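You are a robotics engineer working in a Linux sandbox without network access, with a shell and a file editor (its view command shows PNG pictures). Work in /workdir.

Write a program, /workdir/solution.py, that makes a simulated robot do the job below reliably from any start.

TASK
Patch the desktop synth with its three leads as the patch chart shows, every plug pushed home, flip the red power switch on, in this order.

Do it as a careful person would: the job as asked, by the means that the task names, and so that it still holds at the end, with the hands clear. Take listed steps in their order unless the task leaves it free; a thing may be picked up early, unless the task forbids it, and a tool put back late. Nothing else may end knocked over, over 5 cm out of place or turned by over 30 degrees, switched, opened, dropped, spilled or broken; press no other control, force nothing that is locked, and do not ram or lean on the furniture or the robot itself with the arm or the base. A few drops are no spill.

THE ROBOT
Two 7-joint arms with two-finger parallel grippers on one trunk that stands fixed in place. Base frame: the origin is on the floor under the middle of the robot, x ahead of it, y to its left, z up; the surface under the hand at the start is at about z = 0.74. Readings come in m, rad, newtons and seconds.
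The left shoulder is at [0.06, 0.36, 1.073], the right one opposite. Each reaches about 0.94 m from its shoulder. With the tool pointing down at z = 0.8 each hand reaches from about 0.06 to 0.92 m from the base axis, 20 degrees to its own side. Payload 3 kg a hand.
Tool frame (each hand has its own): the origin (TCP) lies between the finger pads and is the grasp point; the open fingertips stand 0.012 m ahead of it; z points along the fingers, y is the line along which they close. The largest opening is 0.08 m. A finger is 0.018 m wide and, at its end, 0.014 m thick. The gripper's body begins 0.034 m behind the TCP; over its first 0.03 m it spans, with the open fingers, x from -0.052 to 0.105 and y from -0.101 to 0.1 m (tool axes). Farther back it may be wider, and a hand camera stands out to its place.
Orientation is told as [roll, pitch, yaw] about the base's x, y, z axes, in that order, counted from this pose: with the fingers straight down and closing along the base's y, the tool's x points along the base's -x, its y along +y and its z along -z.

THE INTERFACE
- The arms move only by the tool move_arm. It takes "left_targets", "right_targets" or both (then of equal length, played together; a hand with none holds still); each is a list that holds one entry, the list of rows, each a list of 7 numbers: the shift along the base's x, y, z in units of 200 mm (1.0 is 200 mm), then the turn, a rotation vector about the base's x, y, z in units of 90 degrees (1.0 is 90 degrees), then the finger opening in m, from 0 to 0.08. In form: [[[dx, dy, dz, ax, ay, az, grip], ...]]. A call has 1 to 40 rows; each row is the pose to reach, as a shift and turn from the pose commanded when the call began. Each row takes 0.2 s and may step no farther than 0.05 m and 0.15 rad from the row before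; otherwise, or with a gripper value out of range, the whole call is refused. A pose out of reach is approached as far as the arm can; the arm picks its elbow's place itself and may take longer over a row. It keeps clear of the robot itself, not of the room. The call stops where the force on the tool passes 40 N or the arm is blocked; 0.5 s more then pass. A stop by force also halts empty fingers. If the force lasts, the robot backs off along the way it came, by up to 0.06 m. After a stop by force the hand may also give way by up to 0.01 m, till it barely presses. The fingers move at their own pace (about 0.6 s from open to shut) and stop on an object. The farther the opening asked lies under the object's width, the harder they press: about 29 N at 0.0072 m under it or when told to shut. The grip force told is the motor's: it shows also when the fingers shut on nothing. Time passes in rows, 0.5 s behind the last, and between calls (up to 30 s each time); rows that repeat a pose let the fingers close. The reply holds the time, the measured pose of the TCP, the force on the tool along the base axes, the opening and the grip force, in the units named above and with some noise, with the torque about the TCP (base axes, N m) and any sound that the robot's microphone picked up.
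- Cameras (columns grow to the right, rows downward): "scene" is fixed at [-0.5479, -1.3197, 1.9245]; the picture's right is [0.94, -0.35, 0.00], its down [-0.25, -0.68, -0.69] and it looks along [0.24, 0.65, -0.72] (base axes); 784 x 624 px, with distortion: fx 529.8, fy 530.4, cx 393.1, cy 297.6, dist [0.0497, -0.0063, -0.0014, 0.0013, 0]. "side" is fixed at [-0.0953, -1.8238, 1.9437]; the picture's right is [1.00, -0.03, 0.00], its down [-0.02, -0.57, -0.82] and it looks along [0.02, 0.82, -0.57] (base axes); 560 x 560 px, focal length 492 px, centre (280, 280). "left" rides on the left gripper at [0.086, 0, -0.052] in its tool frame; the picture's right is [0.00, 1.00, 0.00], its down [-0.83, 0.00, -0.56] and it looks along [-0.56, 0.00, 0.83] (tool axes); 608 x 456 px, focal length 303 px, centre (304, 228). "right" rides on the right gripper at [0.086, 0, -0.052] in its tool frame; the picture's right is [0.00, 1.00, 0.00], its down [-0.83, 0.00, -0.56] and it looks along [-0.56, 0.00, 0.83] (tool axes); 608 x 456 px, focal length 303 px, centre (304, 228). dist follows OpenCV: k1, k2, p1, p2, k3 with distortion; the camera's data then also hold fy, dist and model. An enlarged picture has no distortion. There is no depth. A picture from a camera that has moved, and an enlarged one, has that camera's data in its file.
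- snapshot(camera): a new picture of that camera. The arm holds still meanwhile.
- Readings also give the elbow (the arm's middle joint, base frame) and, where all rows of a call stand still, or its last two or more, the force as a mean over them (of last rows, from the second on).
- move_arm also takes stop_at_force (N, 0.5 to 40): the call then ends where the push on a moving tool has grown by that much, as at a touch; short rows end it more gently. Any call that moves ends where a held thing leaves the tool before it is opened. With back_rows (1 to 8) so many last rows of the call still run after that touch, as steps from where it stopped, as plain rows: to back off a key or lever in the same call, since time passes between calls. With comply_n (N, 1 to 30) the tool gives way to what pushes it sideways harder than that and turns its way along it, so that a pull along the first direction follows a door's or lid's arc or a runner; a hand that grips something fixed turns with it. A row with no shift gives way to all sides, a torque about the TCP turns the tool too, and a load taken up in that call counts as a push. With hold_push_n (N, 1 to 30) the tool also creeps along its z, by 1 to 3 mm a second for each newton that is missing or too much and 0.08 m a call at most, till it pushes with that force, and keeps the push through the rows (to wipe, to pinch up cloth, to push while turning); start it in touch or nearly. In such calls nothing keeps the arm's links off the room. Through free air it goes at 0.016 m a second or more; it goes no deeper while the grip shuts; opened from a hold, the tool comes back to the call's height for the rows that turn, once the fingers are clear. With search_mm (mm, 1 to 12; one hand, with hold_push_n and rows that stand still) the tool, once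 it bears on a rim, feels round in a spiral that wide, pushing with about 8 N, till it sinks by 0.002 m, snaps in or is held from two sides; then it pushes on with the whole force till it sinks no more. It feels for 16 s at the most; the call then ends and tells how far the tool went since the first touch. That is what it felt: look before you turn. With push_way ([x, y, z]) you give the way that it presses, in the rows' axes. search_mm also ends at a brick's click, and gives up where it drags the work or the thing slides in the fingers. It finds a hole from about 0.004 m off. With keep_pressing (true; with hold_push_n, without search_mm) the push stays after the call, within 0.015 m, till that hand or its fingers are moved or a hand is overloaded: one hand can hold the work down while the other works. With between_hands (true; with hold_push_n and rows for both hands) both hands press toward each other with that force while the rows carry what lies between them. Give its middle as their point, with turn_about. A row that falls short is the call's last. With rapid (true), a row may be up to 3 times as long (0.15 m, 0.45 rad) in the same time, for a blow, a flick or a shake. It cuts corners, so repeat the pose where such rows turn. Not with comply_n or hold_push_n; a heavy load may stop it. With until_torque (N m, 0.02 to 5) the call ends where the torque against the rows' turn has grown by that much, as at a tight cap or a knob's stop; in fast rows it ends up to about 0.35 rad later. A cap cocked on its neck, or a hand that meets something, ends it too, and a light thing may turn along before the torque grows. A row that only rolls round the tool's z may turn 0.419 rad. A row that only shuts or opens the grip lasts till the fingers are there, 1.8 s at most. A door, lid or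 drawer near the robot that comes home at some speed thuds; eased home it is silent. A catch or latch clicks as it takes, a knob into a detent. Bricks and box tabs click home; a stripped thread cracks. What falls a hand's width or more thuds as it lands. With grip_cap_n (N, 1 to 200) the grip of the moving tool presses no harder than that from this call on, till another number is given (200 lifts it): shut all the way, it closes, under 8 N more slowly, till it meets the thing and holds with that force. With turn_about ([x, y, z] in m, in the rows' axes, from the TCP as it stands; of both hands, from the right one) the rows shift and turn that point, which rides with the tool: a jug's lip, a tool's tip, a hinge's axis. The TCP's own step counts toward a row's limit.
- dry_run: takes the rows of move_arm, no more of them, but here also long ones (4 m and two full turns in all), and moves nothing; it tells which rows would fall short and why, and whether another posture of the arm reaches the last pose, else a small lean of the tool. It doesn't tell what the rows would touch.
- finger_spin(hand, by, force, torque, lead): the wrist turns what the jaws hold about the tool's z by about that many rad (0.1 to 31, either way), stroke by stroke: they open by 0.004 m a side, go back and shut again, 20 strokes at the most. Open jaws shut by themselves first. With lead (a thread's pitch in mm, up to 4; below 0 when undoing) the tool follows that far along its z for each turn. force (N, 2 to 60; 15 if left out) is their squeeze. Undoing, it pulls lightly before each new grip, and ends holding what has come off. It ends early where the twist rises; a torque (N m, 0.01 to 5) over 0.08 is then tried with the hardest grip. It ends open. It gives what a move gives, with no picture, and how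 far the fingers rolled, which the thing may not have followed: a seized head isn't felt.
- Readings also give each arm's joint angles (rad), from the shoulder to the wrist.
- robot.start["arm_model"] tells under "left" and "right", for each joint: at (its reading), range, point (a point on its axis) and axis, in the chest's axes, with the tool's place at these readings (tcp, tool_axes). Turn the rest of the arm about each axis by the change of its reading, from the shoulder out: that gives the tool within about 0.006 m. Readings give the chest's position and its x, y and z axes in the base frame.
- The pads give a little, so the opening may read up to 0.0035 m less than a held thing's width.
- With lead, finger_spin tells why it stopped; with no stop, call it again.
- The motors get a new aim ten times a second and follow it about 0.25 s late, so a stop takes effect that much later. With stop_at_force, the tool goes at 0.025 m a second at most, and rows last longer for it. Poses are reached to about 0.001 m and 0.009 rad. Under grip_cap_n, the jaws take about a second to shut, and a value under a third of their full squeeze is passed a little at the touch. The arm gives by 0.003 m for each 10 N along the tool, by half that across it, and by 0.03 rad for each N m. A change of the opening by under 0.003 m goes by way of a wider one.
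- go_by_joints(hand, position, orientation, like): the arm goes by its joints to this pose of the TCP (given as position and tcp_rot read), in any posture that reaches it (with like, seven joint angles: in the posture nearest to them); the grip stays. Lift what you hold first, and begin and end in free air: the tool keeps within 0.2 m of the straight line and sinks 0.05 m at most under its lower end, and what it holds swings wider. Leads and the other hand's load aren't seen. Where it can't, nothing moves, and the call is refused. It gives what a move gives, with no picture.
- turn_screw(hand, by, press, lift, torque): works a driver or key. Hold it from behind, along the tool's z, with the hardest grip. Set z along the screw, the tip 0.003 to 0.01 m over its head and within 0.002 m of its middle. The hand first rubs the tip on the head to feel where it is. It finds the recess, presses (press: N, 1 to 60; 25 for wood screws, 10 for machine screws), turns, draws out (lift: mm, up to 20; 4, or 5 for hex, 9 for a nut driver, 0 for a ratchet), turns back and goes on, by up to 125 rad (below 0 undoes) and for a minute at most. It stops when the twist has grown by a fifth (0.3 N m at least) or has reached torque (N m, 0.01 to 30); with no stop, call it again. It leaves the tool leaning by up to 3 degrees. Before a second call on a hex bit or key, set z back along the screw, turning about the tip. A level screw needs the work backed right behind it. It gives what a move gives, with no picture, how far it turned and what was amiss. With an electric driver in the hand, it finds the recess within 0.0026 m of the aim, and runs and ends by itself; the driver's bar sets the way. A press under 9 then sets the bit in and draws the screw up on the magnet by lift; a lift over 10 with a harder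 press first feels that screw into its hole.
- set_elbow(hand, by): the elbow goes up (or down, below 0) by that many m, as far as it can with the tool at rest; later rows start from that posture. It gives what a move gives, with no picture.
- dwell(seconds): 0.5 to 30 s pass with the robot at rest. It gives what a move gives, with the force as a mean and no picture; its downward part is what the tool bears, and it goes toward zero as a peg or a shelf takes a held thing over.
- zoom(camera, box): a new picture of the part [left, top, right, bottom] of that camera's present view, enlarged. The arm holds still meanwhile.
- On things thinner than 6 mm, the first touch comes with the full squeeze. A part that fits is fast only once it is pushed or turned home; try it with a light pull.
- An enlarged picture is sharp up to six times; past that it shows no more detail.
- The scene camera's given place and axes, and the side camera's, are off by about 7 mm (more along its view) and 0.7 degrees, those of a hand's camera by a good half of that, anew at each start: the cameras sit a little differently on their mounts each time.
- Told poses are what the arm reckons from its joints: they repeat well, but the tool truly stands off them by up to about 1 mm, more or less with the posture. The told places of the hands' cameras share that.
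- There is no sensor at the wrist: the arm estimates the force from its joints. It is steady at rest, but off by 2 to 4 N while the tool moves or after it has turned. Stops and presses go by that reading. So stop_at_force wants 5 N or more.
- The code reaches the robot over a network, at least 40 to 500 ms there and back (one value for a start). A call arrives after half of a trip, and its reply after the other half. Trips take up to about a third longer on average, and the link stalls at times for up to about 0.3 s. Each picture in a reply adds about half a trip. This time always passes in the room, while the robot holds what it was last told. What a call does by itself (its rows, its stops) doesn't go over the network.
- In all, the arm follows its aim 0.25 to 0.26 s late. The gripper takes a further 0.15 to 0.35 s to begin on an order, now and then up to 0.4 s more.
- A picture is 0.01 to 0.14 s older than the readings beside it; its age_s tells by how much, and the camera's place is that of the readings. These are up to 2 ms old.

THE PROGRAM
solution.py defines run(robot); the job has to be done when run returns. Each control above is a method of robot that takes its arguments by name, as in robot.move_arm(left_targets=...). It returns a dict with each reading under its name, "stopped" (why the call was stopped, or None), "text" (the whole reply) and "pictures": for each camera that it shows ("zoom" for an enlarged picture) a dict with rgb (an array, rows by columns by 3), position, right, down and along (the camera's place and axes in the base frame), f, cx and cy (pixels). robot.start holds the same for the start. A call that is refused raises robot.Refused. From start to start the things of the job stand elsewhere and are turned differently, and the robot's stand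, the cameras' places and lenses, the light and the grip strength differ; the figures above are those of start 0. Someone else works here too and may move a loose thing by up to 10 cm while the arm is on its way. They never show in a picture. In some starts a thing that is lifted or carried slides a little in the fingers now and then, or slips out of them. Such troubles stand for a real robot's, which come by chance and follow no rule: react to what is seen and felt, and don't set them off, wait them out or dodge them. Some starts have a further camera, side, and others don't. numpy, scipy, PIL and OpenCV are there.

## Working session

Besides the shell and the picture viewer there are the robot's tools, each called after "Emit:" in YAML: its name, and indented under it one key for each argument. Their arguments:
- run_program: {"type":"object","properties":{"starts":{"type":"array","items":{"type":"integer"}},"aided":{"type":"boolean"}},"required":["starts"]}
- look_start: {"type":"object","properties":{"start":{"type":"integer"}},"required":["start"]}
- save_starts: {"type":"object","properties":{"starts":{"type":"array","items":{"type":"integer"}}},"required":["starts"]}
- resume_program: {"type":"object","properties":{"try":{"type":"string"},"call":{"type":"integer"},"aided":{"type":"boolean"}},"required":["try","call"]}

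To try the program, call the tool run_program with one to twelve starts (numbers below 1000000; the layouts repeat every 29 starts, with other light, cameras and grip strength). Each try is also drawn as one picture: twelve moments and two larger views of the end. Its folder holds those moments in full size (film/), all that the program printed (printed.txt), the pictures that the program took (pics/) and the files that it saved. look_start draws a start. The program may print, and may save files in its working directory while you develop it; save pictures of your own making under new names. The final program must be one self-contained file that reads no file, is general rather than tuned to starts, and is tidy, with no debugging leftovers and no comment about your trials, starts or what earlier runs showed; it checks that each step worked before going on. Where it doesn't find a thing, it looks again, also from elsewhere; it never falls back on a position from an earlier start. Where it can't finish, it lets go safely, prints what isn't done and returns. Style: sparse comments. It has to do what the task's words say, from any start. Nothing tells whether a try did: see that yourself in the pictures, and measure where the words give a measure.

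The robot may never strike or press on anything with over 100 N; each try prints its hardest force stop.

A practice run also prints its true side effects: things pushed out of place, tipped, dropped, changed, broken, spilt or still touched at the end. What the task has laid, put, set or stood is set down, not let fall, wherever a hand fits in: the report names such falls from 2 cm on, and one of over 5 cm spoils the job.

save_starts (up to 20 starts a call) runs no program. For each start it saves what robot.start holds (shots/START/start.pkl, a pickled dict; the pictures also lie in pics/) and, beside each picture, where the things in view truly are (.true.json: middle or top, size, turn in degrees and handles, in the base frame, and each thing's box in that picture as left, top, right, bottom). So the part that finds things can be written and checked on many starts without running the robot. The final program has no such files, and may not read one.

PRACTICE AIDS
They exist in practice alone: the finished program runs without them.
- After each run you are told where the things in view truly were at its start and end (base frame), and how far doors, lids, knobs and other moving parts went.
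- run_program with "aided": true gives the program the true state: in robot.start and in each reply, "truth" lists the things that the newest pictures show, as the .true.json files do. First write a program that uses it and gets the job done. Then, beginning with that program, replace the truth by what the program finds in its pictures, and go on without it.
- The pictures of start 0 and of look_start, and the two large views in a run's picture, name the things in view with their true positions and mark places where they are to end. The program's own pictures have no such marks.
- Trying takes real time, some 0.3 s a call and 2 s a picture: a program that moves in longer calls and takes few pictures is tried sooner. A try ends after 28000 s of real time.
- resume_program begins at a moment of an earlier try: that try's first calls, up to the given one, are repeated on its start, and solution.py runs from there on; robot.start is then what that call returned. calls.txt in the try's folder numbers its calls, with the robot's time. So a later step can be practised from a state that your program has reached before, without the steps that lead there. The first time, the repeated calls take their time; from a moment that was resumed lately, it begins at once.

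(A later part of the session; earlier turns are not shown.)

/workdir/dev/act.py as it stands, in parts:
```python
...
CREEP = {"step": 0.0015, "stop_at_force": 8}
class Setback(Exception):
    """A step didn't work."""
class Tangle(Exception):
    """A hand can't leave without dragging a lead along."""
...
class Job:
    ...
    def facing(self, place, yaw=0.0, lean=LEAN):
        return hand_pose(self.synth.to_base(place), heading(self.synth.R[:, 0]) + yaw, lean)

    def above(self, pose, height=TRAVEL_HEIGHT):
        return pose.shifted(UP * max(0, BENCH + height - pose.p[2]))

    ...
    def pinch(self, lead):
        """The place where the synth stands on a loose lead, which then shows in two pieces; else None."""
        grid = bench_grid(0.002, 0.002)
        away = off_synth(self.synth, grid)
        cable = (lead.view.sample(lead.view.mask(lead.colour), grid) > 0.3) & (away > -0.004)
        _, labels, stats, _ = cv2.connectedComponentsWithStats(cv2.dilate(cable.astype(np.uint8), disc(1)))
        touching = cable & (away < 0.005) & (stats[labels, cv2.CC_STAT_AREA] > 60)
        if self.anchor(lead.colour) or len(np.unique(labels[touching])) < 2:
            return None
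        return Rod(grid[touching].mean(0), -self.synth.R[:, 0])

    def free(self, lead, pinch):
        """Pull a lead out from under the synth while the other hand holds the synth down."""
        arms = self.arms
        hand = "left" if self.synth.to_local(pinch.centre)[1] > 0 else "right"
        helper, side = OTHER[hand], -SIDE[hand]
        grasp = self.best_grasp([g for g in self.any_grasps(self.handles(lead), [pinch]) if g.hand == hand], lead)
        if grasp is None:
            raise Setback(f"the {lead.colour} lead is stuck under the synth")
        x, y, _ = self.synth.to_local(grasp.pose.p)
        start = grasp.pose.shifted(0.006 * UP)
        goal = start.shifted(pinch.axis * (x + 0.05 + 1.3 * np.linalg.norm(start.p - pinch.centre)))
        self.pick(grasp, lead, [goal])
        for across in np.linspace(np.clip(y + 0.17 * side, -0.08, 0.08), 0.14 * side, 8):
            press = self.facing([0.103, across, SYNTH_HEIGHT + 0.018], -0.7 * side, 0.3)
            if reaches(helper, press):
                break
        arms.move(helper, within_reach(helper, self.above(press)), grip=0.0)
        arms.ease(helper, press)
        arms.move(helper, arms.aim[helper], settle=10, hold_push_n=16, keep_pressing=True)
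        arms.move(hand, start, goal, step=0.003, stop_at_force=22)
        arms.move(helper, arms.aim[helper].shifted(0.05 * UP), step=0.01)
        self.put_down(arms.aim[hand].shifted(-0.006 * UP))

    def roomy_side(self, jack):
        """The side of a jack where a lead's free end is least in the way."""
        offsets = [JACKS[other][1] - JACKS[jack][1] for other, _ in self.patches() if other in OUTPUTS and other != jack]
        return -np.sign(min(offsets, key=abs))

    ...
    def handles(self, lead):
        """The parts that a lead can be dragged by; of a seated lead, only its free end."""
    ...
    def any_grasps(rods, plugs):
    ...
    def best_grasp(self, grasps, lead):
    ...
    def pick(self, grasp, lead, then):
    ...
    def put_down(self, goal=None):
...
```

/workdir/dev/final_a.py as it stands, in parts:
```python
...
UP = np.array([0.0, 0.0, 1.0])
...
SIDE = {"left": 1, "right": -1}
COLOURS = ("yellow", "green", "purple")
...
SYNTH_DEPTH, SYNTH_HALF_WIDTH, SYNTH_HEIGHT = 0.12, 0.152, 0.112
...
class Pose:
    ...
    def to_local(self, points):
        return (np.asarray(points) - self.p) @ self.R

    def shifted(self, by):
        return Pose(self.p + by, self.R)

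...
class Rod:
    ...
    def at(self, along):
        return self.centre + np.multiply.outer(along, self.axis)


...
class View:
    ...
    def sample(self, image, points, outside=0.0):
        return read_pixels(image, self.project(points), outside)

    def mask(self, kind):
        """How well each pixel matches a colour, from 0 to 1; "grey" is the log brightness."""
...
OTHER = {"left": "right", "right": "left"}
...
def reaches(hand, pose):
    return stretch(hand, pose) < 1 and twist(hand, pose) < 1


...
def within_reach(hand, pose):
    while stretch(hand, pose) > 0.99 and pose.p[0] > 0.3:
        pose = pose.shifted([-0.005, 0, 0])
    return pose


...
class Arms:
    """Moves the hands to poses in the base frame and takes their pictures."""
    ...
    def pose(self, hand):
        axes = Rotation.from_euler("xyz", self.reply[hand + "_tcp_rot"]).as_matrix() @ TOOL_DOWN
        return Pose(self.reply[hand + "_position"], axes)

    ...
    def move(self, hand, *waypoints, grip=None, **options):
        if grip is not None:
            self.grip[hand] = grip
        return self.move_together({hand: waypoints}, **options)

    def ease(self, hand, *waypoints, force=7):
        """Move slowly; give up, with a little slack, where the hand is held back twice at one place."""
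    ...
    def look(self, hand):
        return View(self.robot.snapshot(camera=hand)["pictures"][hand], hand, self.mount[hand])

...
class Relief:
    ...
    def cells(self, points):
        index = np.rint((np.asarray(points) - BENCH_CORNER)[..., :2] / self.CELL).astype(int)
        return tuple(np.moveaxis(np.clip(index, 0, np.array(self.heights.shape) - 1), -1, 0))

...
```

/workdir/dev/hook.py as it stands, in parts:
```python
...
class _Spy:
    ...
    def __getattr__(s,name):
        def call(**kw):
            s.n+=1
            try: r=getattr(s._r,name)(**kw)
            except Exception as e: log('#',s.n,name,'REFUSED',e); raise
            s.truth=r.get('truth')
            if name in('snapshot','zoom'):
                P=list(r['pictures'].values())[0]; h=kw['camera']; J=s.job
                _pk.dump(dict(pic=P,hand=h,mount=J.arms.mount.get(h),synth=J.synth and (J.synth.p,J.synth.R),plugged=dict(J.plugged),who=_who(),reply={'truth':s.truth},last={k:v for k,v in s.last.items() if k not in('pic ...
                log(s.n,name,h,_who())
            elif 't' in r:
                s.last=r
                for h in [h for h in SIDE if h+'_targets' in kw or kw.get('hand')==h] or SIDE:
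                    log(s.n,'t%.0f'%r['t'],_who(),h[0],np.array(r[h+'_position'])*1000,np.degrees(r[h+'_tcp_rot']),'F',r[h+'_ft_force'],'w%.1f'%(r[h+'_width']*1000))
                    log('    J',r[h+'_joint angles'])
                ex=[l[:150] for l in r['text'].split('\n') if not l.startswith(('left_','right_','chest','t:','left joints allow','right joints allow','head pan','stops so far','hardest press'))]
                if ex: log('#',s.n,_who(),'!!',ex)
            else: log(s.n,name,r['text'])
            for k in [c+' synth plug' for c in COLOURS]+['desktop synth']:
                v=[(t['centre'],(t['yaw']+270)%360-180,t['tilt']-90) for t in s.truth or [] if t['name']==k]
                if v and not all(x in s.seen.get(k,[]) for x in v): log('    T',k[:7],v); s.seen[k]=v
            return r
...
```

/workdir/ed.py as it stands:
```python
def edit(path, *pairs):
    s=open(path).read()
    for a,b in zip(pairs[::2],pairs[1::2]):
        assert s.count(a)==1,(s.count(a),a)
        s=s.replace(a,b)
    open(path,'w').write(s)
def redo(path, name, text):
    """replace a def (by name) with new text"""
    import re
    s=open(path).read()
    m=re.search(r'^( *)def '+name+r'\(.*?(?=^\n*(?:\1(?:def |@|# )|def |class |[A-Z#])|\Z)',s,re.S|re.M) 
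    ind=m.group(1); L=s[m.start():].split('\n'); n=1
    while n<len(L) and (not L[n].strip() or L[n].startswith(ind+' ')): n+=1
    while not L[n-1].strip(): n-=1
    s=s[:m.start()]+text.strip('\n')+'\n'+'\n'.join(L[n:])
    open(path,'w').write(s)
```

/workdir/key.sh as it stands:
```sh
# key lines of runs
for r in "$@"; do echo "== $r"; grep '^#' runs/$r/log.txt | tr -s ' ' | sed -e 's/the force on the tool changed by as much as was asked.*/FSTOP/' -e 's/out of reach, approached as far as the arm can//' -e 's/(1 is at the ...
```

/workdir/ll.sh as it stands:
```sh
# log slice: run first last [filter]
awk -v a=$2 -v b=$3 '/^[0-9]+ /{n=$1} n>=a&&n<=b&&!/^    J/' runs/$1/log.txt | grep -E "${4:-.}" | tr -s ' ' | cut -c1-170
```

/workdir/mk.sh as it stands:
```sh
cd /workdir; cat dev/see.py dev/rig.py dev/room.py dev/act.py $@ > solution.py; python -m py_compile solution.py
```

View /workdir/v/a.png

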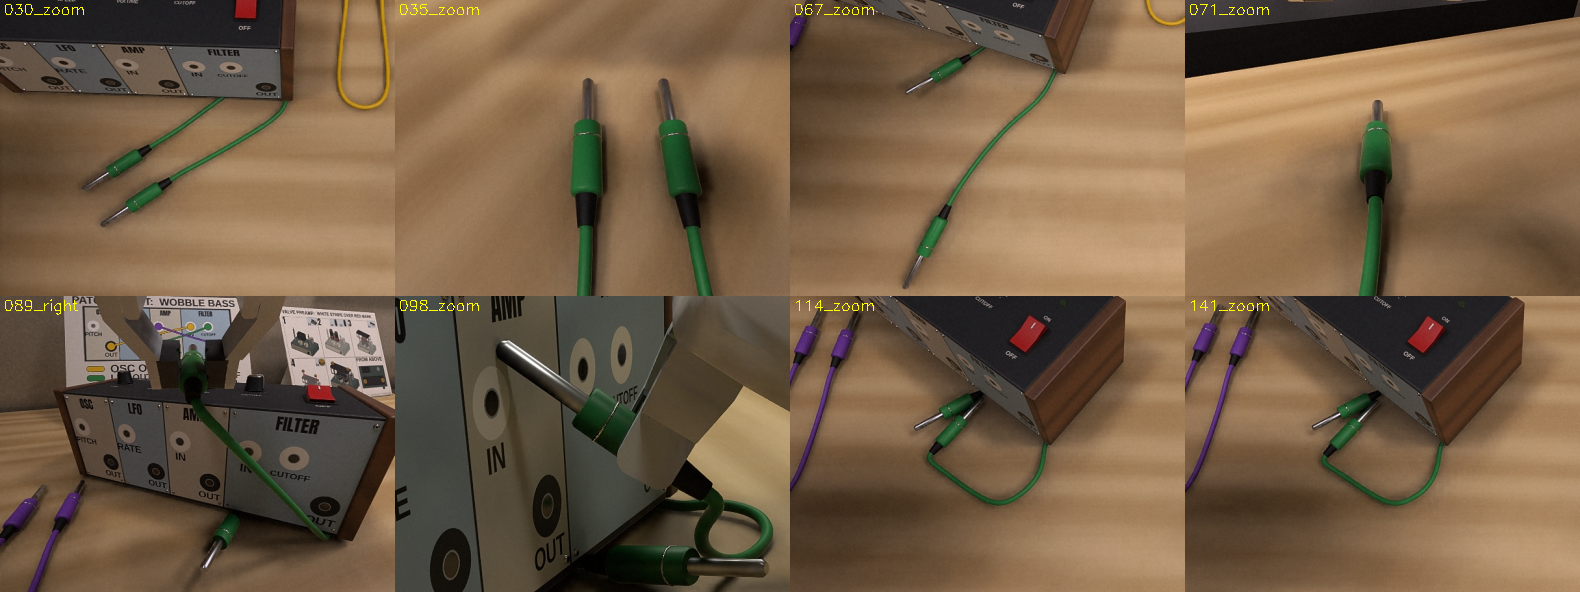

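```bash
cd /workdir && python - <<'E'
from ed import *
edit('dev/act.py','''        cable = (lead.view.sample(lead.view.mask(lead.colour), grid) > 0.3) & (away > -0.004)
''','''        cable = (lead.view.sample(lead.view.mask(lead.colour), grid) > 0.3) & (away > -0.004)
        for plug in lead.plugs:
            cable[self.relief.cells(plug.at(np.arange(0, -0.034, -0.001)))] = True
''')
redo('dev/act.py','free','''
    def free(self, lead, pinch):
        """Pull a lead out from under the synth while the other hand rocks the synth back onto its rear feet."""
        arms = self.arms
        hand = "left" if self.synth.to_local(pinch.centre)[1] > 0 else "right"
        helper, side = OTHER[hand], -SIDE[hand]
        grasp = self.best_grasp([g for g in self.any_grasps(self.handles(lead), [pinch]) if g.hand == hand], lead)
        if grasp is None:
            raise Setback(f"the {lead.colour} lead is stuck under the synth")
        x, y, _ = self.synth.to_local(grasp.pose.p)
        start = grasp.pose.shifted(0.006 * UP)
        goal = start.shifted(pinch.axis * min(x + 0.07 + 1.3 * np.linalg.norm(start.p - pinch.centre), start.p[0] - 0.39))
        self.pick(grasp, lead, [goal])
        for across in np.linspace(np.clip(y + 0.17 * side, -0.08, 0.08), 0.14 * side, 8):
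            press = self.facing([0.1, across, SYNTH_HEIGHT + 0.022], -0.7 * side, 0.3)
            if reaches(helper, press):
                break
        arms.move(helper, within_reach(helper, self.above(press)), grip=0.0)
        arms.ease(helper, press)
        arms.move(helper, press.shifted(-0.014 * UP), **CREEP)
        upright = arms.pose(helper).shifted(-0.005 * UP)
        arms.move(helper, upright, upright.shifted(-0.011 * pinch.axis), step=0.002, stop_at_force=28, settle=1)
        arms.ease(hand, start, goal)
        arms.move(helper, upright, step=0.002)
        arms.move(helper, upright.shifted(0.05 * UP), step=0.01)
        self.put_down(arms.aim[hand].shifted(-0.006 * UP))
''')
edit('dev/hook.py',"for c in COLOURS]+['desktop synth']:","for c in COLOURS]+['desktop synth','red power switch']:","(t['yaw']+270)%360-180,t['tilt']-90)","(t.get('yaw',-90)+270)%360-180,t.get('tilt',90)-90)")
open('dev/stop.py','w').write('''

_b=Job.bring
def _stop(self,grasp,jack,lead):
    raise Tangle('end')
Job.bring=Job.fetch=_stop
_e=Arms.ease
def _ease(self,hand,*w,**k):
    if len(w)==2 and _sys._getframe(1).f_code.co_name=='free': self.look(OTHER[hand])
    return _e(self,hand,*w,**k)
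Arms.ease=_ease
''')
E
sed -i 's/\bupright = arms.pose/level = arms.pose/; s/helper, upright, upright\./helper, level, level./; s/helper, upright, step/helper, level, step/; s/helper, upright\.shifted/helper, level.shifted/' dev/act.py; grep -n "upright" dev/act.py; python -c "
import json;d=json.load(open('/workdir/shots/0/pics/000_right.true.json'));print([t for t in (d if isinstance(d,list) else list(d.values())[0]) if 'switch' in t['name']])"; sh mk.sh dev/hook.py dev/stop.py
```

```text
Traceback (most recent call last):
  File "<string>", line 2, in <module>
    import json;d=json.load(open('/workdir/shots/0/pics/000_right.true.json'));print([t for t in (d if isinstance(d,list) else list(d.values())[0]) if 'switch' in t['name']])
                                                                                                  ^^^^^^^^^^^^^^^^^^^^^^^^^^^^^^^^^^^^^^^^^^^^^^^^
TypeError: 'float' object is not iterable
```

Emit:
run_program:
  starts: [20,49,328]
  aided: true

```text
start 20: the program ran to its end; ended at 747 s after 369 calls; force stops 0; side effects: none; picture: runs/027_start20/film.png
truly, at the start (base frame, m): yellow synth lead middle [0.747, -0.309, 0.743]; yellow synth plug middle [0.865, -0.297, 0.747], turned -95.0 degrees; yellow synth plug middle [0.862, -0.339, 0.747], turned -95.0 degrees; green synth lead middle [0.661, -0.157, 0.743]; green synth plug middle [0.576, -0.074, 0.747], turned 35.0 degrees; green synth plug middle [0.611, -0.05, 0.747], turned 35.0 degrees; purple synth lead middle [0.564, 0.169, 0.743]; purple synth plug middle [0.683, 0.175, 0.747], turned -97.0 degrees; purple synth plug middle [0.677, 0.133, 0.747], turned -97.0 degrees; red power switch middle [0.728, -0.186, 0.857], turned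 to -14.0 degrees (shut -14.0, open 14.0); desktop synth tune knob middle [0.763, 0.031, 0.86], turned to -20.0 degrees (shut -140.0, open 140.0); desktop synth speed knob middle [0.76, -0.024, 0.86], turned to 40.0 degrees (shut -140.0, open 140.0); desktop synth volume knob middle [0.758, -0.079, 0.86], turned to -60.0 degrees (shut -140.0, open 140.0); thumb nut middle [0.656, -0.537, 0.892], turned -90.0 degrees; desktop synth cutoff knob middle [0.755, -0.131, 0.861], turned to 75.0 degrees (shut -140.0, open 140.0)
truly, at the end (base frame, m): yellow synth lead middle [0.747, -0.309, 0.743]; yellow synth plug middle [0.865, -0.297, 0.747], turned -95.0 degrees; yellow synth plug middle [0.862, -0.339, 0.747], turned -95.0 degrees; green synth lead middle [0.653, -0.13, 0.743]; green synth plug middle [0.576, -0.018, 0.747], turned 36.0 degrees; green synth plug middle [0.613, -0.047, 0.747], turned 40.0 degrees; purple synth lead middle [0.564, 0.169, 0.743]; purple synth plug middle [0.683, 0.175, 0.747], turned -97.0 degrees; purple synth plug middle [0.677, 0.133, 0.747], turned -97.0 degrees; red power switch middle [0.697, -0.172, 0.857], turned to -14.0 degrees (shut -14.0, open 14.0); desktop synth cutoff knob middle [0.732, -0.122, 0.861], turned to 75.0 degrees (shut -140.0, open 140.0); desktop synth volume knob middle [0.741, -0.071, 0.861], turned to -60.0 degrees (shut -140.0, open 140.0); desktop synth speed knob middle [0.751, -0.017, 0.86], turned to 40.0 degrees (shut -140.0, open 140.0); desktop synth tune knob middle [0.762, 0.037, 0.86], turned to -20.0 degrees (shut -140.0, open 140.0); desktop synth middle [0.735, -0.07, 0.797], turned -101.0 degrees
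truly, parts that move: red power switch turns from -14 (shut) to 14 (open) degrees: -14 at the start, -14 to -14 on the way, -14 at the end; desktop synth tune knob turns from -140 (shut) to 140 (open) degrees: -20 at the start, -20 to -20 on the way, -20 at the end; desktop synth speed knob turns from -140 (shut) to 140 (open) degrees: 40 at the start, 40 to 40 on the way, 40 at the end; desktop synth volume knob turns from -140 (shut) to 140 (open) degrees: -60 at the start, -60 to -60 on the way, -60 at the end; desktop synth cutoff knob turns from -140 (shut) to 140 (open) degrees: 75 at the start, 75 to 75 on the way, 75 at the end
Stopped: end
Not done: the green plug in LFO OUT, the yellow plug in OSC OUT, the purple plug in FILTER OUT, the green plug in FILTER CUTOFF, the purple plug in AMP IN, the yellow plug in FILTER IN, the power switch

start 49: the program ran to its end; ended at 1140 s after 501 calls; force stops 1, the hardest at 40 N; side effects: none; picture: runs/027_start49/film.png
truly, at the start (base frame, m): yellow synth lead middle [0.747, -0.309, 0.743]; yellow synth plug middle [0.865, -0.297, 0.747], turned -95.0 degrees; yellow synth plug middle [0.862, -0.339, 0.747], turned -95.0 degrees; green synth lead middle [0.661, -0.157, 0.743]; green synth plug middle [0.576, -0.074, 0.747], turned 35.0 degrees; green synth plug middle [0.611, -0.05, 0.747], turned 35.0 degrees; purple synth lead middle [0.564, 0.169, 0.743]; purple synth plug middle [0.683, 0.175, 0.747], turned -97.0 degrees; purple synth plug middle [0.677, 0.133, 0.747], turned -97.0 degrees; red power switch middle [0.728, -0.186, 0.857], turned to -14.0 degrees (shut -14.0, open 14.0); desktop synth tune knob middle [0.763, 0.031, 0.86], turned to -20.0 degrees (shut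 -140.0, open 140.0); desktop synth speed knob middle [0.76, -0.024, 0.86], turned to 40.0 degrees (shut -140.0, open 140.0); thumb nut middle [0.656, -0.537, 0.892], turned -90.0 degrees; desktop synth volume knob middle [0.758, -0.079, 0.86], turned to -60.0 degrees (shut -140.0, open 140.0); desktop synth cutoff knob middle [0.755, -0.131, 0.861], turned to 75.0 degrees (shut -140.0, open 140.0); valve guard middle [0.656, -0.605, 0.859], turned -90.0 degrees
truly, at the end (base frame, m): yellow synth lead middle [0.747, -0.309, 0.743]; yellow synth plug middle [0.865, -0.297, 0.747], turned -95.0 degrees; yellow synth plug middle [0.862, -0.339, 0.747], turned -95.0 degrees; green synth lead middle [0.597, -0.085, 0.743]; green synth plug middle [0.53, 0.053, 0.747], turned 29.0 degrees; green synth plug middle [0.588, -0.02, 0.75], turned 33.0 degrees; purple synth lead middle [0.564, 0.169, 0.743]; purple synth plug middle [0.683, 0.175, 0.747], turned -97.0 degrees; purple synth plug middle [0.677, 0.133, 0.747], turned -97.0 degrees; red power switch middle [0.628, -0.124, 0.857], turned to -14.0 degrees (shut -14.0, open 14.0); thumb nut middle [0.656, -0.537, 0.892], turned -90.0 degrees; desktop synth cutoff knob middle [0.678, -0.088, 0.861], turned to 75.0 degrees (shut -140.0, open 140.0); desktop synth volume knob middle [0.703, -0.043, 0.861], turned to -60.0 degrees (shut -140.0, open 140.0); desktop synth tune knob middle [0.758, 0.052, 0.86], turned to -20.0 degrees (shut -140.0, open 140.0); valve guard middle [0.656, -0.605, 0.859], turned -90.0 degrees; scrap tray middle [0.67, -0.425, 0.754], turned -88.0 degrees
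truly, parts that move: red power switch turns from -14 (shut) to 14 (open) degrees: -14 at the start, -14 to -14 on the way, -14 at the end; desktop synth tune knob turns from -140 (shut) to 140 (open) degrees: -20 at the start, -20 to -20 on the way, -20 at the end; desktop synth speed knob turns from -140 (shut) to 140 (open) degrees: 40 at the start, 40 to 40 on the way, 40 at the end; desktop synth volume knob turns from -140 (shut) to 140 (open) degrees: -60 at the start, -60 to -60 on the way, -60 at the end; desktop synth cutoff knob turns from -140 (shut) to 140 (open) degrees: 75 at the start, 75 to 75 on the way, 75 at the end
Stopped: end
Not done: the green plug in LFO OUT, the yellow plug in OSC OUT, the purple plug in FILTER OUT, the green plug in FILTER CUTOFF, the purple plug in AMP IN, the yellow plug in FILTER IN, the power switch

start 328: the program ran to its end; ended at 191 s after 84 calls; force stops 0; side effects: none; picture: runs/027_start328/film.png
truly, at the start (base frame, m): yellow synth lead middle [0.654, -0.315, 0.743]; yellow synth plug middle [0.742, -0.272, 0.747], turned -49.0 degrees; yellow synth plug middle [0.77, -0.303, 0.747], turned -49.0 degrees; green synth lead middle [0.66, -0.159, 0.743]; green synth plug middle [0.588, -0.064, 0.747], turned 27.0 degrees; green synth plug middle [0.625, -0.045, 0.747], turned 27.0 degrees; purple synth lead middle [0.617, 0.219, 0.743]; purple synth plug middle [0.73, 0.255, 0.747], turned -83.0 degrees; purple synth plug middle [0.735, 0.213, 0.747], turned -83.0 degrees; red power switch middle [0.724, -0.122, 0.857], turned to -14.0 degrees (shut -14.0, open 14.0); thumb nut middle [0.606, -0.487, 0.892], turned -90.0 degrees; desktop synth tune knob middle [0.784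, 0.089, 0.86], turned to -20.0 degrees (shut -140.0, open 140.0); desktop synth speed knob middle [0.775, 0.035, 0.86], turned to 40.0 degrees (shut -140.0, open 140.0); desktop synth volume knob middle [0.766, -0.02, 0.86], turned to -60.0 degrees (shut -140.0, open 140.0); valve guard middle [0.606, -0.555, 0.859], turned -90.0 degrees; desktop synth cutoff knob middle [0.758, -0.071, 0.86], turned to 75.0 degrees (shut -140.0, open 140.0)
truly, at the end (base frame, m): yellow synth lead middle [0.654, -0.315, 0.743]; yellow synth plug middle [0.742, -0.272, 0.747], turned -49.0 degrees; yellow synth plug middle [0.77, -0.303, 0.747], turned -49.0 degrees; green synth lead middle [0.525, -0.091, 0.743]; green synth plug middle [0.452, 0.046, 0.747], turned 16.0 degrees; green synth plug middle [0.566, -0.011, 0.747], turned 5.0 degrees; purple synth lead middle [0.617, 0.219, 0.743]; purple synth plug middle [0.73, 0.255, 0.747], turned -83.0 degrees; purple synth plug middle [0.735, 0.213, 0.747], turned -83.0 degrees; red power switch middle [0.724, -0.123, 0.856], turned to -14.0 degrees (shut -14.0, open 14.0); thumb nut middle [0.606, -0.487, 0.892], turned -90.0 degrees; desktop synth cutoff knob middle [0.757, -0.071, 0.86], turned to 75.0 degrees (shut -140.0, open 140.0); desktop synth tune knob middle [0.784, 0.089, 0.86], turned to -20.0 degrees (shut -140.0, open 140.0); desktop synth speed knob middle [0.775, 0.034, 0.86], turned to 40.0 degrees (shut -140.0, open 140.0); desktop synth volume knob middle [0.766, -0.02, 0.86], turned to -60.0 degrees (shut -140.0, open 140.0); scrap tray middle [0.62, -0.375, 0.754], turned -88.0 degrees
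truly, parts that move: red power switch turns from -14 (shut) to 14 (open) degrees: -14 at the start, -14 to -14 on the way, -14 at the end; desktop synth tune knob turns from -140 (shut) to 140 (open) degrees: -20 at the start, -20 to -20 on the way, -20 at the end; desktop synth speed knob turns from -140 (shut) to 140 (open) degrees: 40 at the start, 40 to 40 on the way, 40 at the end; desktop synth volume knob turns from -140 (shut) to 140 (open) degrees: -60 at the start, -60 to -60 on the way, -60 at the end; desktop synth cutoff knob turns from -140 (shut) to 140 (open) degrees: 75 at the start, 75 to 75 on the way, 75 at the end
Stopped: end
Not done: the green plug in LFO OUT, the yellow plug in OSC OUT, the purple plug in FILTER OUT, the green plug in FILTER CUTOFF, the purple plug in AMP IN, the yellow plug in FILTER IN, the power switch
```

```bash
cd /workdir && sh key.sh 027_start49 027_start328; sh ll.sh 027_start20 24 90 'free|#|T ' | head -50
```

```text
== 027_start49
24 t44 inspect green -> green ['P[-110, -10, 6]128/0', 'P[-76, 15, 6]128/0'] cable14
24 t44 pinch -> R[-2, -89, 2]180/-0
24 t44 best_grasp -> G(right P[-110, -10, 6]128/0 skew0 lean6 op17 c1.0)
34 free<patch !! ["stopped in row 10 (left hand): FSTOP
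38 _ease<free !! ["stopped in row 8 (right hand): FSTOP
40 _ease<free !! ["stopped in row 5 (right hand): FSTOP
52 _ease<withdraw !! ['right hand : row 14 (row 14: the arm would meet the other arm; short by 0.006 m and 0.0 rad)']
57 t122 inspect green -> green ['P[-74, 12, 6]129/-0', 'P[-121, -10, 6]134/0'] cable14
57 t122 pinch -> R[-2, -101, 2]180/0
57 t122 best_grasp -> G(right P[-121, -10, 6]134/0 skew0 lean6 op28 c1.0)
67 free<patch !! ["stopped in row 10 (left hand): FSTOP
71 _ease<free !! ["stopped in row 5 (right hand): FSTOP
73 _ease<free !! ["stopped in row 6 (right hand): FSTOP
85 _ease<withdraw !! ['right hand : row 31 (row 31: the arm would meet the other arm; short by 0.006 m and 0.0 rad)']
90 t201 inspect green -> green ['P[-122, -11, 6]135/0', 'P[-71, 8, 6]131/0'] cable15
90 t201 pinch -> R[-1, -99, 2]180/-0
90 t201 best_grasp -> G(right P[-122, -11, 6]135/0 skew180 lean6 op28 c1.0)
100 free<patch !! ["stopped in row 10 (left hand): FSTOP
104 _ease<free !! ["stopped in row 5 (right hand): FSTOP
106 _ease<free !! ["stopped in row 6 (right hand): FSTOP
118 _ease<withdraw !! ['right hand : row 16 (row 16: the arm would meet the other arm; short by 0.007 m and 0.0 rad)']
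123 t278 inspect green -> green ['P[-127, -13, 7]151/0', 'P[-68, 3, 7]132/0'] cable14
123 t278 pinch -> R[-1, -95, 2]-180/0
123 t278 best_grasp -> G(right P[-127, -13, 7]151/0 skew180 lean6 op28 c0.8)
133 free<patch !! ["stopped in row 10 (left hand): FSTOP
137 _ease<free !! ["stopped in row 5 (right hand): FSTOP
139 _ease<free !! ["stopped in row 5 (right hand): FSTOP
151 _ease<withdraw !! ['right hand : row 19 (row 19: the arm would meet the other arm; short by 0.007 m and 0.0 rad)']
156 t355 inspect green -> green ['P[-123, -10, 6]151/0', 'P[-65, -1, 6]135/0'] cable13
156 t355 pinch -> R[-1, -97, 2]-180/-0
156 t355 best_grasp -> G(right R[-86, -29, 2]146/0 skew180 lean6 op20 c0.9)
166 free<patch !! ["stopped in row 10 (left hand): FSTOP
170 _ease<free !! ["stopped in row 3 (right hand): FSTOP
172 _ease<free !! ["stopped in row 4 (right hand): FSTOP
184 _ease<withdraw !! ['right hand : row 11 (row 11: the arm would meet the other arm; short by 0.004 m and 0.0 rad)']
189 t428 inspect green -> green ['P[-61, -1, 6]134/0', 'P[-114, -1, 6]149/0'] cable11
189 t428 pinch -> R[-1, -93, 2]-180/-0
189 t428 best_grasp -> G(right P[-114, -1, 6]149/0 skew180 lean6 op28 c0.8)
199 free<patch !! ["stopped in row 10 (left hand): FSTOP
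203 _ease<free !! ["stopped in row 5 (right hand): FSTOP
205 _ease<free !! ["stopped in row 5 (right hand): FSTOP
217 _ease<withdraw !! ['right hand : row 11 (row 11: the arm would meet the other arm; short by 0.005 m and 0.0 rad)']
217 SETBACK the green plug can't be got at patch
222 t502 inspect green -> green ['P[-108, 3, 6]147/0', 'P[-59, -4, 6]135/0'] cable10
222 t502 pinch -> R[-1, -97, 2]180/-0
222 t502 best_grasp -> G(right P[-108, 3, 6]147/0 skew180 lean6 op17 c1.1)
232 free<patch !! ["stopped in row 10 (left hand): FSTOP
236 _ease<free !! ["stopped in row 5 (right hand): FSTOP
238 _ease<free !! ["stopped in row 29 (right hand): FSTOP
240 _ease<free !! ["stopped in row 6 (right hand): FSTOP
257 t591 inspect green -> green ['P[-172, -79, 6]-179/0', 'P[-27, -53, 6]165/0'] cable10
257 t591 pinch -> R[-1, -111, 2]-180/0
257 t591 best_grasp -> G(right P[-27, -53, 6]165/0 skew180 lean6 op17 c0.7)
267 free<patch !! ["stopped in row 10 (left hand): FSTOP
271 _ease<free !! ["stopped in row 3 (right hand): FSTOP
273 _ease<free !! ["stopped in row 3 (right hand): FSTOP
277 _ease<put_down !! ["stopped in row 6 (right hand): FSTOP
279 _ease<put_down !! ["stopped in row 4 (right hand): FSTOP
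286 _ease<withdraw !! ['right hand : row 12 (row 12: the arm would meet the other arm; short by 0.005 m and 0.0 rad)']
287 clear_hands<survey !! ['right hand : row 5 (row 5: the arm would meet the other arm; short by 0.021 m and 0.0 rad)']
288 clear_hands<survey !! ['stopped in row 7 (right hand): the force on the tool passed its limit at 40 N (the readings are from after the stop) (hand
289 go_by_joints REFUSED it found no way there; nothing moved
295 t671 inspect green -> green ['P[-171, -80, 7]-178/0', 'P[-28, -53, 6]161/0'] cable9
295 t671 pinch -> R[-1, -98, 2]180/0
295 t671 best_grasp -> G(right P[-171, -80, 7]-178/0 skew180 lean6 op28 c0.9)
305 free<patch !! ["stopped in row 10 (left hand): FSTOP
309 _ease<free !! ["stopped in row 4 (right hand): FSTOP
311 _ease<free !! ["stopped in row 4 (right hand): FSTOP
328 t749 inspect green -> green ['P[-168, -74, 7]-178/0', 'P[-28, -56, 7]167/0'] cable9
328 t749 pinch -> R[-1, -103, 2]-180/-0
328 t749 best_grasp -> G(right R[-126, -72, 2]179/0 skew180 lean6 op20 c1.0)
338 free<patch !! ["stopped in row 10 (left hand): FSTOP
342 _ease<free !! ["stopped in row 3 (right hand): FSTOP
344 _ease<free !! ["stopped in row 4 (right hand): FSTOP
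356 _ease<withdraw !! ['right hand : row 31 (row 31: the arm would meet the other arm; short by 0.005 m and 0.0 rad)']
361 t824 inspect green -> green ['P[-161, -54, 6]176/0', 'P[-28, -59, 6]171/0'] cable10
361 t824 pinch -> R[-1, -103, 2]-180/-0
361 t824 best_grasp -> G(right P[-161, -54, 6]176/0 skew180 lean6 op28 c1.0)
371 free<patch !! ["stopped in row 10 (left hand): FSTOP
375 _ease<free !! ["stopped in row 4 (right hand): FSTOP
377 _ease<free !! ["stopped in row 4 (right hand): FSTOP
389 _ease<withdraw !! ['right hand : row 23 (row 23: the arm would meet the other arm; short by 0.007 m and 0.0 rad)']
394 t902 inspect green -> green ['P[-160, -52, 7]176/0', 'P[-29, -60, 7]171/0'] cable7
394 t902 pinch -> R[-1, -99, 2]180/0
394 t902 best_grasp -> G(right P[-29, -60, 7]171/0 skew180 lean6 op17 c1.0)
399 straddle<pick !! ["stopped in row 11 (right hand): FSTOP
404 free<patch !! ["stopped in row 10 (left hand): FSTOP
408 _ease<free !! ["stopped in row 3 (right hand): FSTOP
410 _ease<free !! ["stopped in row 4 (right hand): FSTOP
414 _ease<put_down !! ["stopped in row 8 (right hand): FSTOP
416 _ease<put_down !! ["stopped in row 5 (right hand): FSTOP
423 _ease<withdraw !! ['right hand : row 18 (row 18: the arm would meet the other arm; short by 0.004 m and 0.0 rad)']
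423 SETBACK the green plug can't be got at patch
424 clear_hands<survey !! ['right hand : row 1 (row 1: the arm would meet the other arm; short by 0.021 m and 0.0 rad)']
429 t977 inspect green -> green ['P[-149, -34, 6]164/0', 'P[-29, -57, 6]165/0'] cable8
429 t977 pinch -> R[-1, -104, 2]180/0
429 t977 best_grasp -> G(right P[-149, -34, 6]164/0 skew0 lean6 op28 c1.1)
439 free<patch !! ["stopped in row 10 (left hand): FSTOP
443 _ease<free !! ["stopped in row 4 (right hand): FSTOP
445 _ease<free !! ["stopped in row 4 (right hand): FSTOP
457 _ease<withdraw !! ['right hand : row 20 (row 20: the arm would meet the other arm; short by 0.004 m and 0.0 rad)']
458 clear_hands<survey !! ['right hand : row 1 (row 1: the arm would meet the other arm; short by 0.024 m and 0.0 rad)']
463 t1054 inspect green -> green ['P[-147, -31, 7]165/0', 'P[-28, -58, 7]167/0'] cable7
463 t1054 pinch -> R[-1, -101, 2]-180/0
463 t1054 best_grasp -> G(right P[-28, -58, 7]167/0 skew180 lean6 op17 c1.2)
468 straddle<pick !! ["stopped in row 11 (right hand): FSTOP
473 free<patch !! ["stopped in row 10 (left hand): FSTOP
477 _ease<free !! ["stopped in row 3 (right hand): FSTOP
479 _ease<free !! ["stopped in row 3 (right hand): FSTOP
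483 _ease<put_down !! ["stopped in row 8 (right hand): FSTOP
485 _ease<put_down !! ["stopped in row 5 (right hand): FSTOP
492 _ease<withdraw !! ['right hand : row 18 (row 18: the arm would meet the other arm; short by 0.007 m and 0.0 rad)']
493 clear_hands<survey !! ['right hand : row 1 (row 1: the arm would meet the other arm; short by 0.022 m and 0.0 rad)']
494 clear_hands<survey !! ['right hand : row 1 (row 1: the arm would meet the other arm; short by 0.015 m and 0.035 rad)']
501 t1137 inspect green -> green ['P[-124, -7, 7]150/1', 'P[-39, -40, 7]151/0'] cable6
501 t1137 best_grasp -> None
== 027_start328
24 t40 inspect green -> green ['P[-98, -80, 6]126/0', 'P[-64, -55, 6]127/0'] cable17
24 t40 pinch -> R[6, -141, 2]180/-0
24 t40 best_grasp -> G(right P[-98, -80, 6]126/0 skew0 lean6 op17 c0.8)
34 free<patch !! ["stopped in row 10 (left hand): FSTOP
54 t115 inspect green -> green ['P[-232, -62, 6]160/0', 'P[-64, -55, 6]126/0'] cable19
54 t115 pinch -> R[-2, -141, 2]180/-0
54 t115 best_grasp -> G(right R[-71, -157, 2]165/-0 skew180 lean6 op20 c0.7)
64 free<patch !! ["stopped in row 10 (left hand): FSTOP
84 t190 inspect green -> green ['P[-132, -32, 7]105/0', 'P[-251, 6, 7]115/1'] cable21
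# 24 t38 inspect green -> green ['P[-110, -10, 7]128/-0', 'P[-77, 16, 7]128/-0'] cable15
# 24 t38 pinch -> R[-2, -90, 3]180/0
# 24 t38 best_grasp -> G(right P[-110, -10, 7]128/-0 skew0 lean6 op17 c1.0)
30 t59 pick<free r [563.6 -55.5 753.8] [ 0.2 -5.8 125.1] F [-1.5, 1.0, -0.9] w5.9
 T green s [([0.576, -0.073, 0.747], 125.0, 0), ([0.611, -0.05, 0.747], 125.0, 0)]
31 t61 pick<free r [563.6 -55.5 753.8] [ 0.2 -5.8 125.1] F [-1.5, 0.9, -1.0] w5.1
32 t65 free<patch l [794. 0.7 959.6] [ -0.2 -17. -42.4] F [-0.2, 0.8, -1.7] w0.0
33 t69 _ease<free l [794.7 1.6 873.7] [ -0.2 -17.2 -42.3] F [-0.2, 0.6, 0.2] w0.0
34 t72 free<patch l [795.1 1.9 866.1] [ -0.2 -17.2 -42.3] F [0.6, -0.3, 1.3] w0.0
# 34 free<patch !! ["stopped in row 10 (left hand): the force on the tool changed by as much as was asked; the commanded pose now lies on the row's line, as far along as 
35 t74 free<patch l [805.2 0.7 865.9] [ -0.2 -17.2 -42.4] F [-4.0, -0.4, 10.8] w0.0
 T desktop [([0.752, -0.079, 0.797], -3.0, -90)]
36 snapshot left _ease<free
37 t76 _ease<free r [562.5 -53.1 760.1] [ 0.2 -5.7 125.1] F [0.5, 1.1, -0.6] w5.1
 T green s [([0.576, -0.071, 0.753], 125.0, 0), ([0.611, -0.05, 0.747], 125.0, 0)]
38 t78 _ease<free r [539.3 -53.8 759.7] [ 0.2 -5.7 125.2] F [0.8, -1.9, 0.0] w5.1
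# 38 _ease<free !! ["stopped in row 7 (right hand): the force on the tool changed by as much as was asked; the commanded pose now lies on the row's line, as far along as 
 T green s [([0.552, -0.072, 0.753], 126.0, 0), ([0.611, -0.05, 0.747], 125.0, 0)]
 T desktop [([0.75, -0.078, 0.797], -3.0, -90)]
 T red pow [([0.725, -0.185, 0.857], 0, 0)]
39 t79 _ease<free r [553.4 -51.6 759.5] [ 0.3 -5.8 125.1] F [-2.4, -0.4, -1.5] w5.1
 T green s [([0.567, -0.069, 0.752], 125.0, 0), ([0.611, -0.05, 0.747], 125.0, 0)]
 T red pow [([0.725, -0.184, 0.857], 0, 0)]
40 t80 _ease<free r [538.4 -52. 759.5] [ 0.2 -5.7 125.2] F [2.1, 0.9, 1.0] w5.1
# 40 _ease<free !! ["stopped in row 5 (right hand): the force on the tool changed by as much as was asked; the commanded pose now lies on the row's line, as far along as 
 T green s [([0.552, -0.07, 0.752], 125.0, 0), ([0.611, -0.05, 0.747], 125.0, 0)]
 T desktop [([0.749, -0.077, 0.797], -4.0, -90)]
 T red pow [([0.723, -0.184, 0.857], 0, 0)]
41 t82 _ease<free r [553. -51.6 759.5] [ 0.2 -5.8 125.1] F [-0.9, 1.3, 1.5] w5.1
 T green s [([0.566, -0.07, 0.752], 125.0, 0), ([0.611, -0.05, 0.747], 125.0, 0)]
42 t83 free<patch l [794.6 1.5 865.9] [ -0.2 -17.2 -42.3] F [-1.4, -0.7, 3.3] w0.0
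 T green s [([0.566, -0.069, 0.753], 125.0, 0), ([0.611, -0.05, 0.747], 125.0, 0)]
43 t85 free<patch l [794.4 1.1 916.7] [ -0.2 -17.2 -42.3] F [1.0, -0.6, -1.2] w0.0
 T green s [([0.566, -0.07, 0.753], 125.0, 0), ([0.611, -0.05, 0.747], 125.0, 0)]
 T green s [([0.566, -0.07, 0.788], 125.0, 0), ([0.611, -0.05, 0.747], 125.0, 0)]
47 t91 put_down<free r [553.1 -50.8 771.9] [ 0.2 -5.8 125.1] F [-1.1, -0.3, -0.3] w5.1
 T green s [([0.566, -0.069, 0.765], 125.0, 0), ([0.611, -0.05, 0.747], 125.0, 0)]
48 t93 put_down<free r [552.7 -51.4 755.9] [ 0.3 -5.8 125.1] F [0.0, 1.6, -1.2] w5.1
 T green s [([0.566, -0.069, 0.749], 125.0, 0), ([0.611, -0.05, 0.747], 125.0, 0)]
 T green s [([0.563, -0.067, 0.747], 129.0, 0), ([0.611, -0.05, 0.747], 125.0, 0)]
# 52 _ease<withdraw !! ['right hand out of reach, approached as far as the arm can: row 15 (row 15: the arm would meet the other arm; short by 0.004 m and 0.0 rad)']
# 57 t107 inspect green -> green ['P[-120, -8, 7]133/-0', 'P[-75, 12, 7]129/-0'] cable15
# 57 t107 pinch -> R[-2, -91, 3]180/-0
# 57 t107 best_grasp -> G(right P[-120, -8, 7]133/-0 skew0 lean6 op28 c0.9)
63 t127 pick<free r [576.4 -83.6 753.2] [ 0. -5.6 129.1] F [-0.5, 0.3, 0.7] w13.4
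64 t128 pick<free r [576.4 -83.6 753.2] [ 0. -5.6 129.1] F [-0.1, 0.2, 0.9] w12.8
65 t133 free<patch l [794.4 2.2 960.9] [ 0.2 -17. -43.8] F [0.8, -1.2, 0.0] w0.0
66 t138 _ease<free l [793.7 1. 873.5] [ 0.2 -17. -43.8] F [-1.2, 2.1, 0.1] w0.0
67 t141 free<patch l [793.8 1.2 866. ] [ 0.2 -17. -43.8] F [-0.1, 0.0, -0.7] w0.0
# 67 free<patch !! ["stopped in row 10 (left hand): the force on the tool changed by as much as was asked; the commanded pose now lies on the row's line, as far along as 
```

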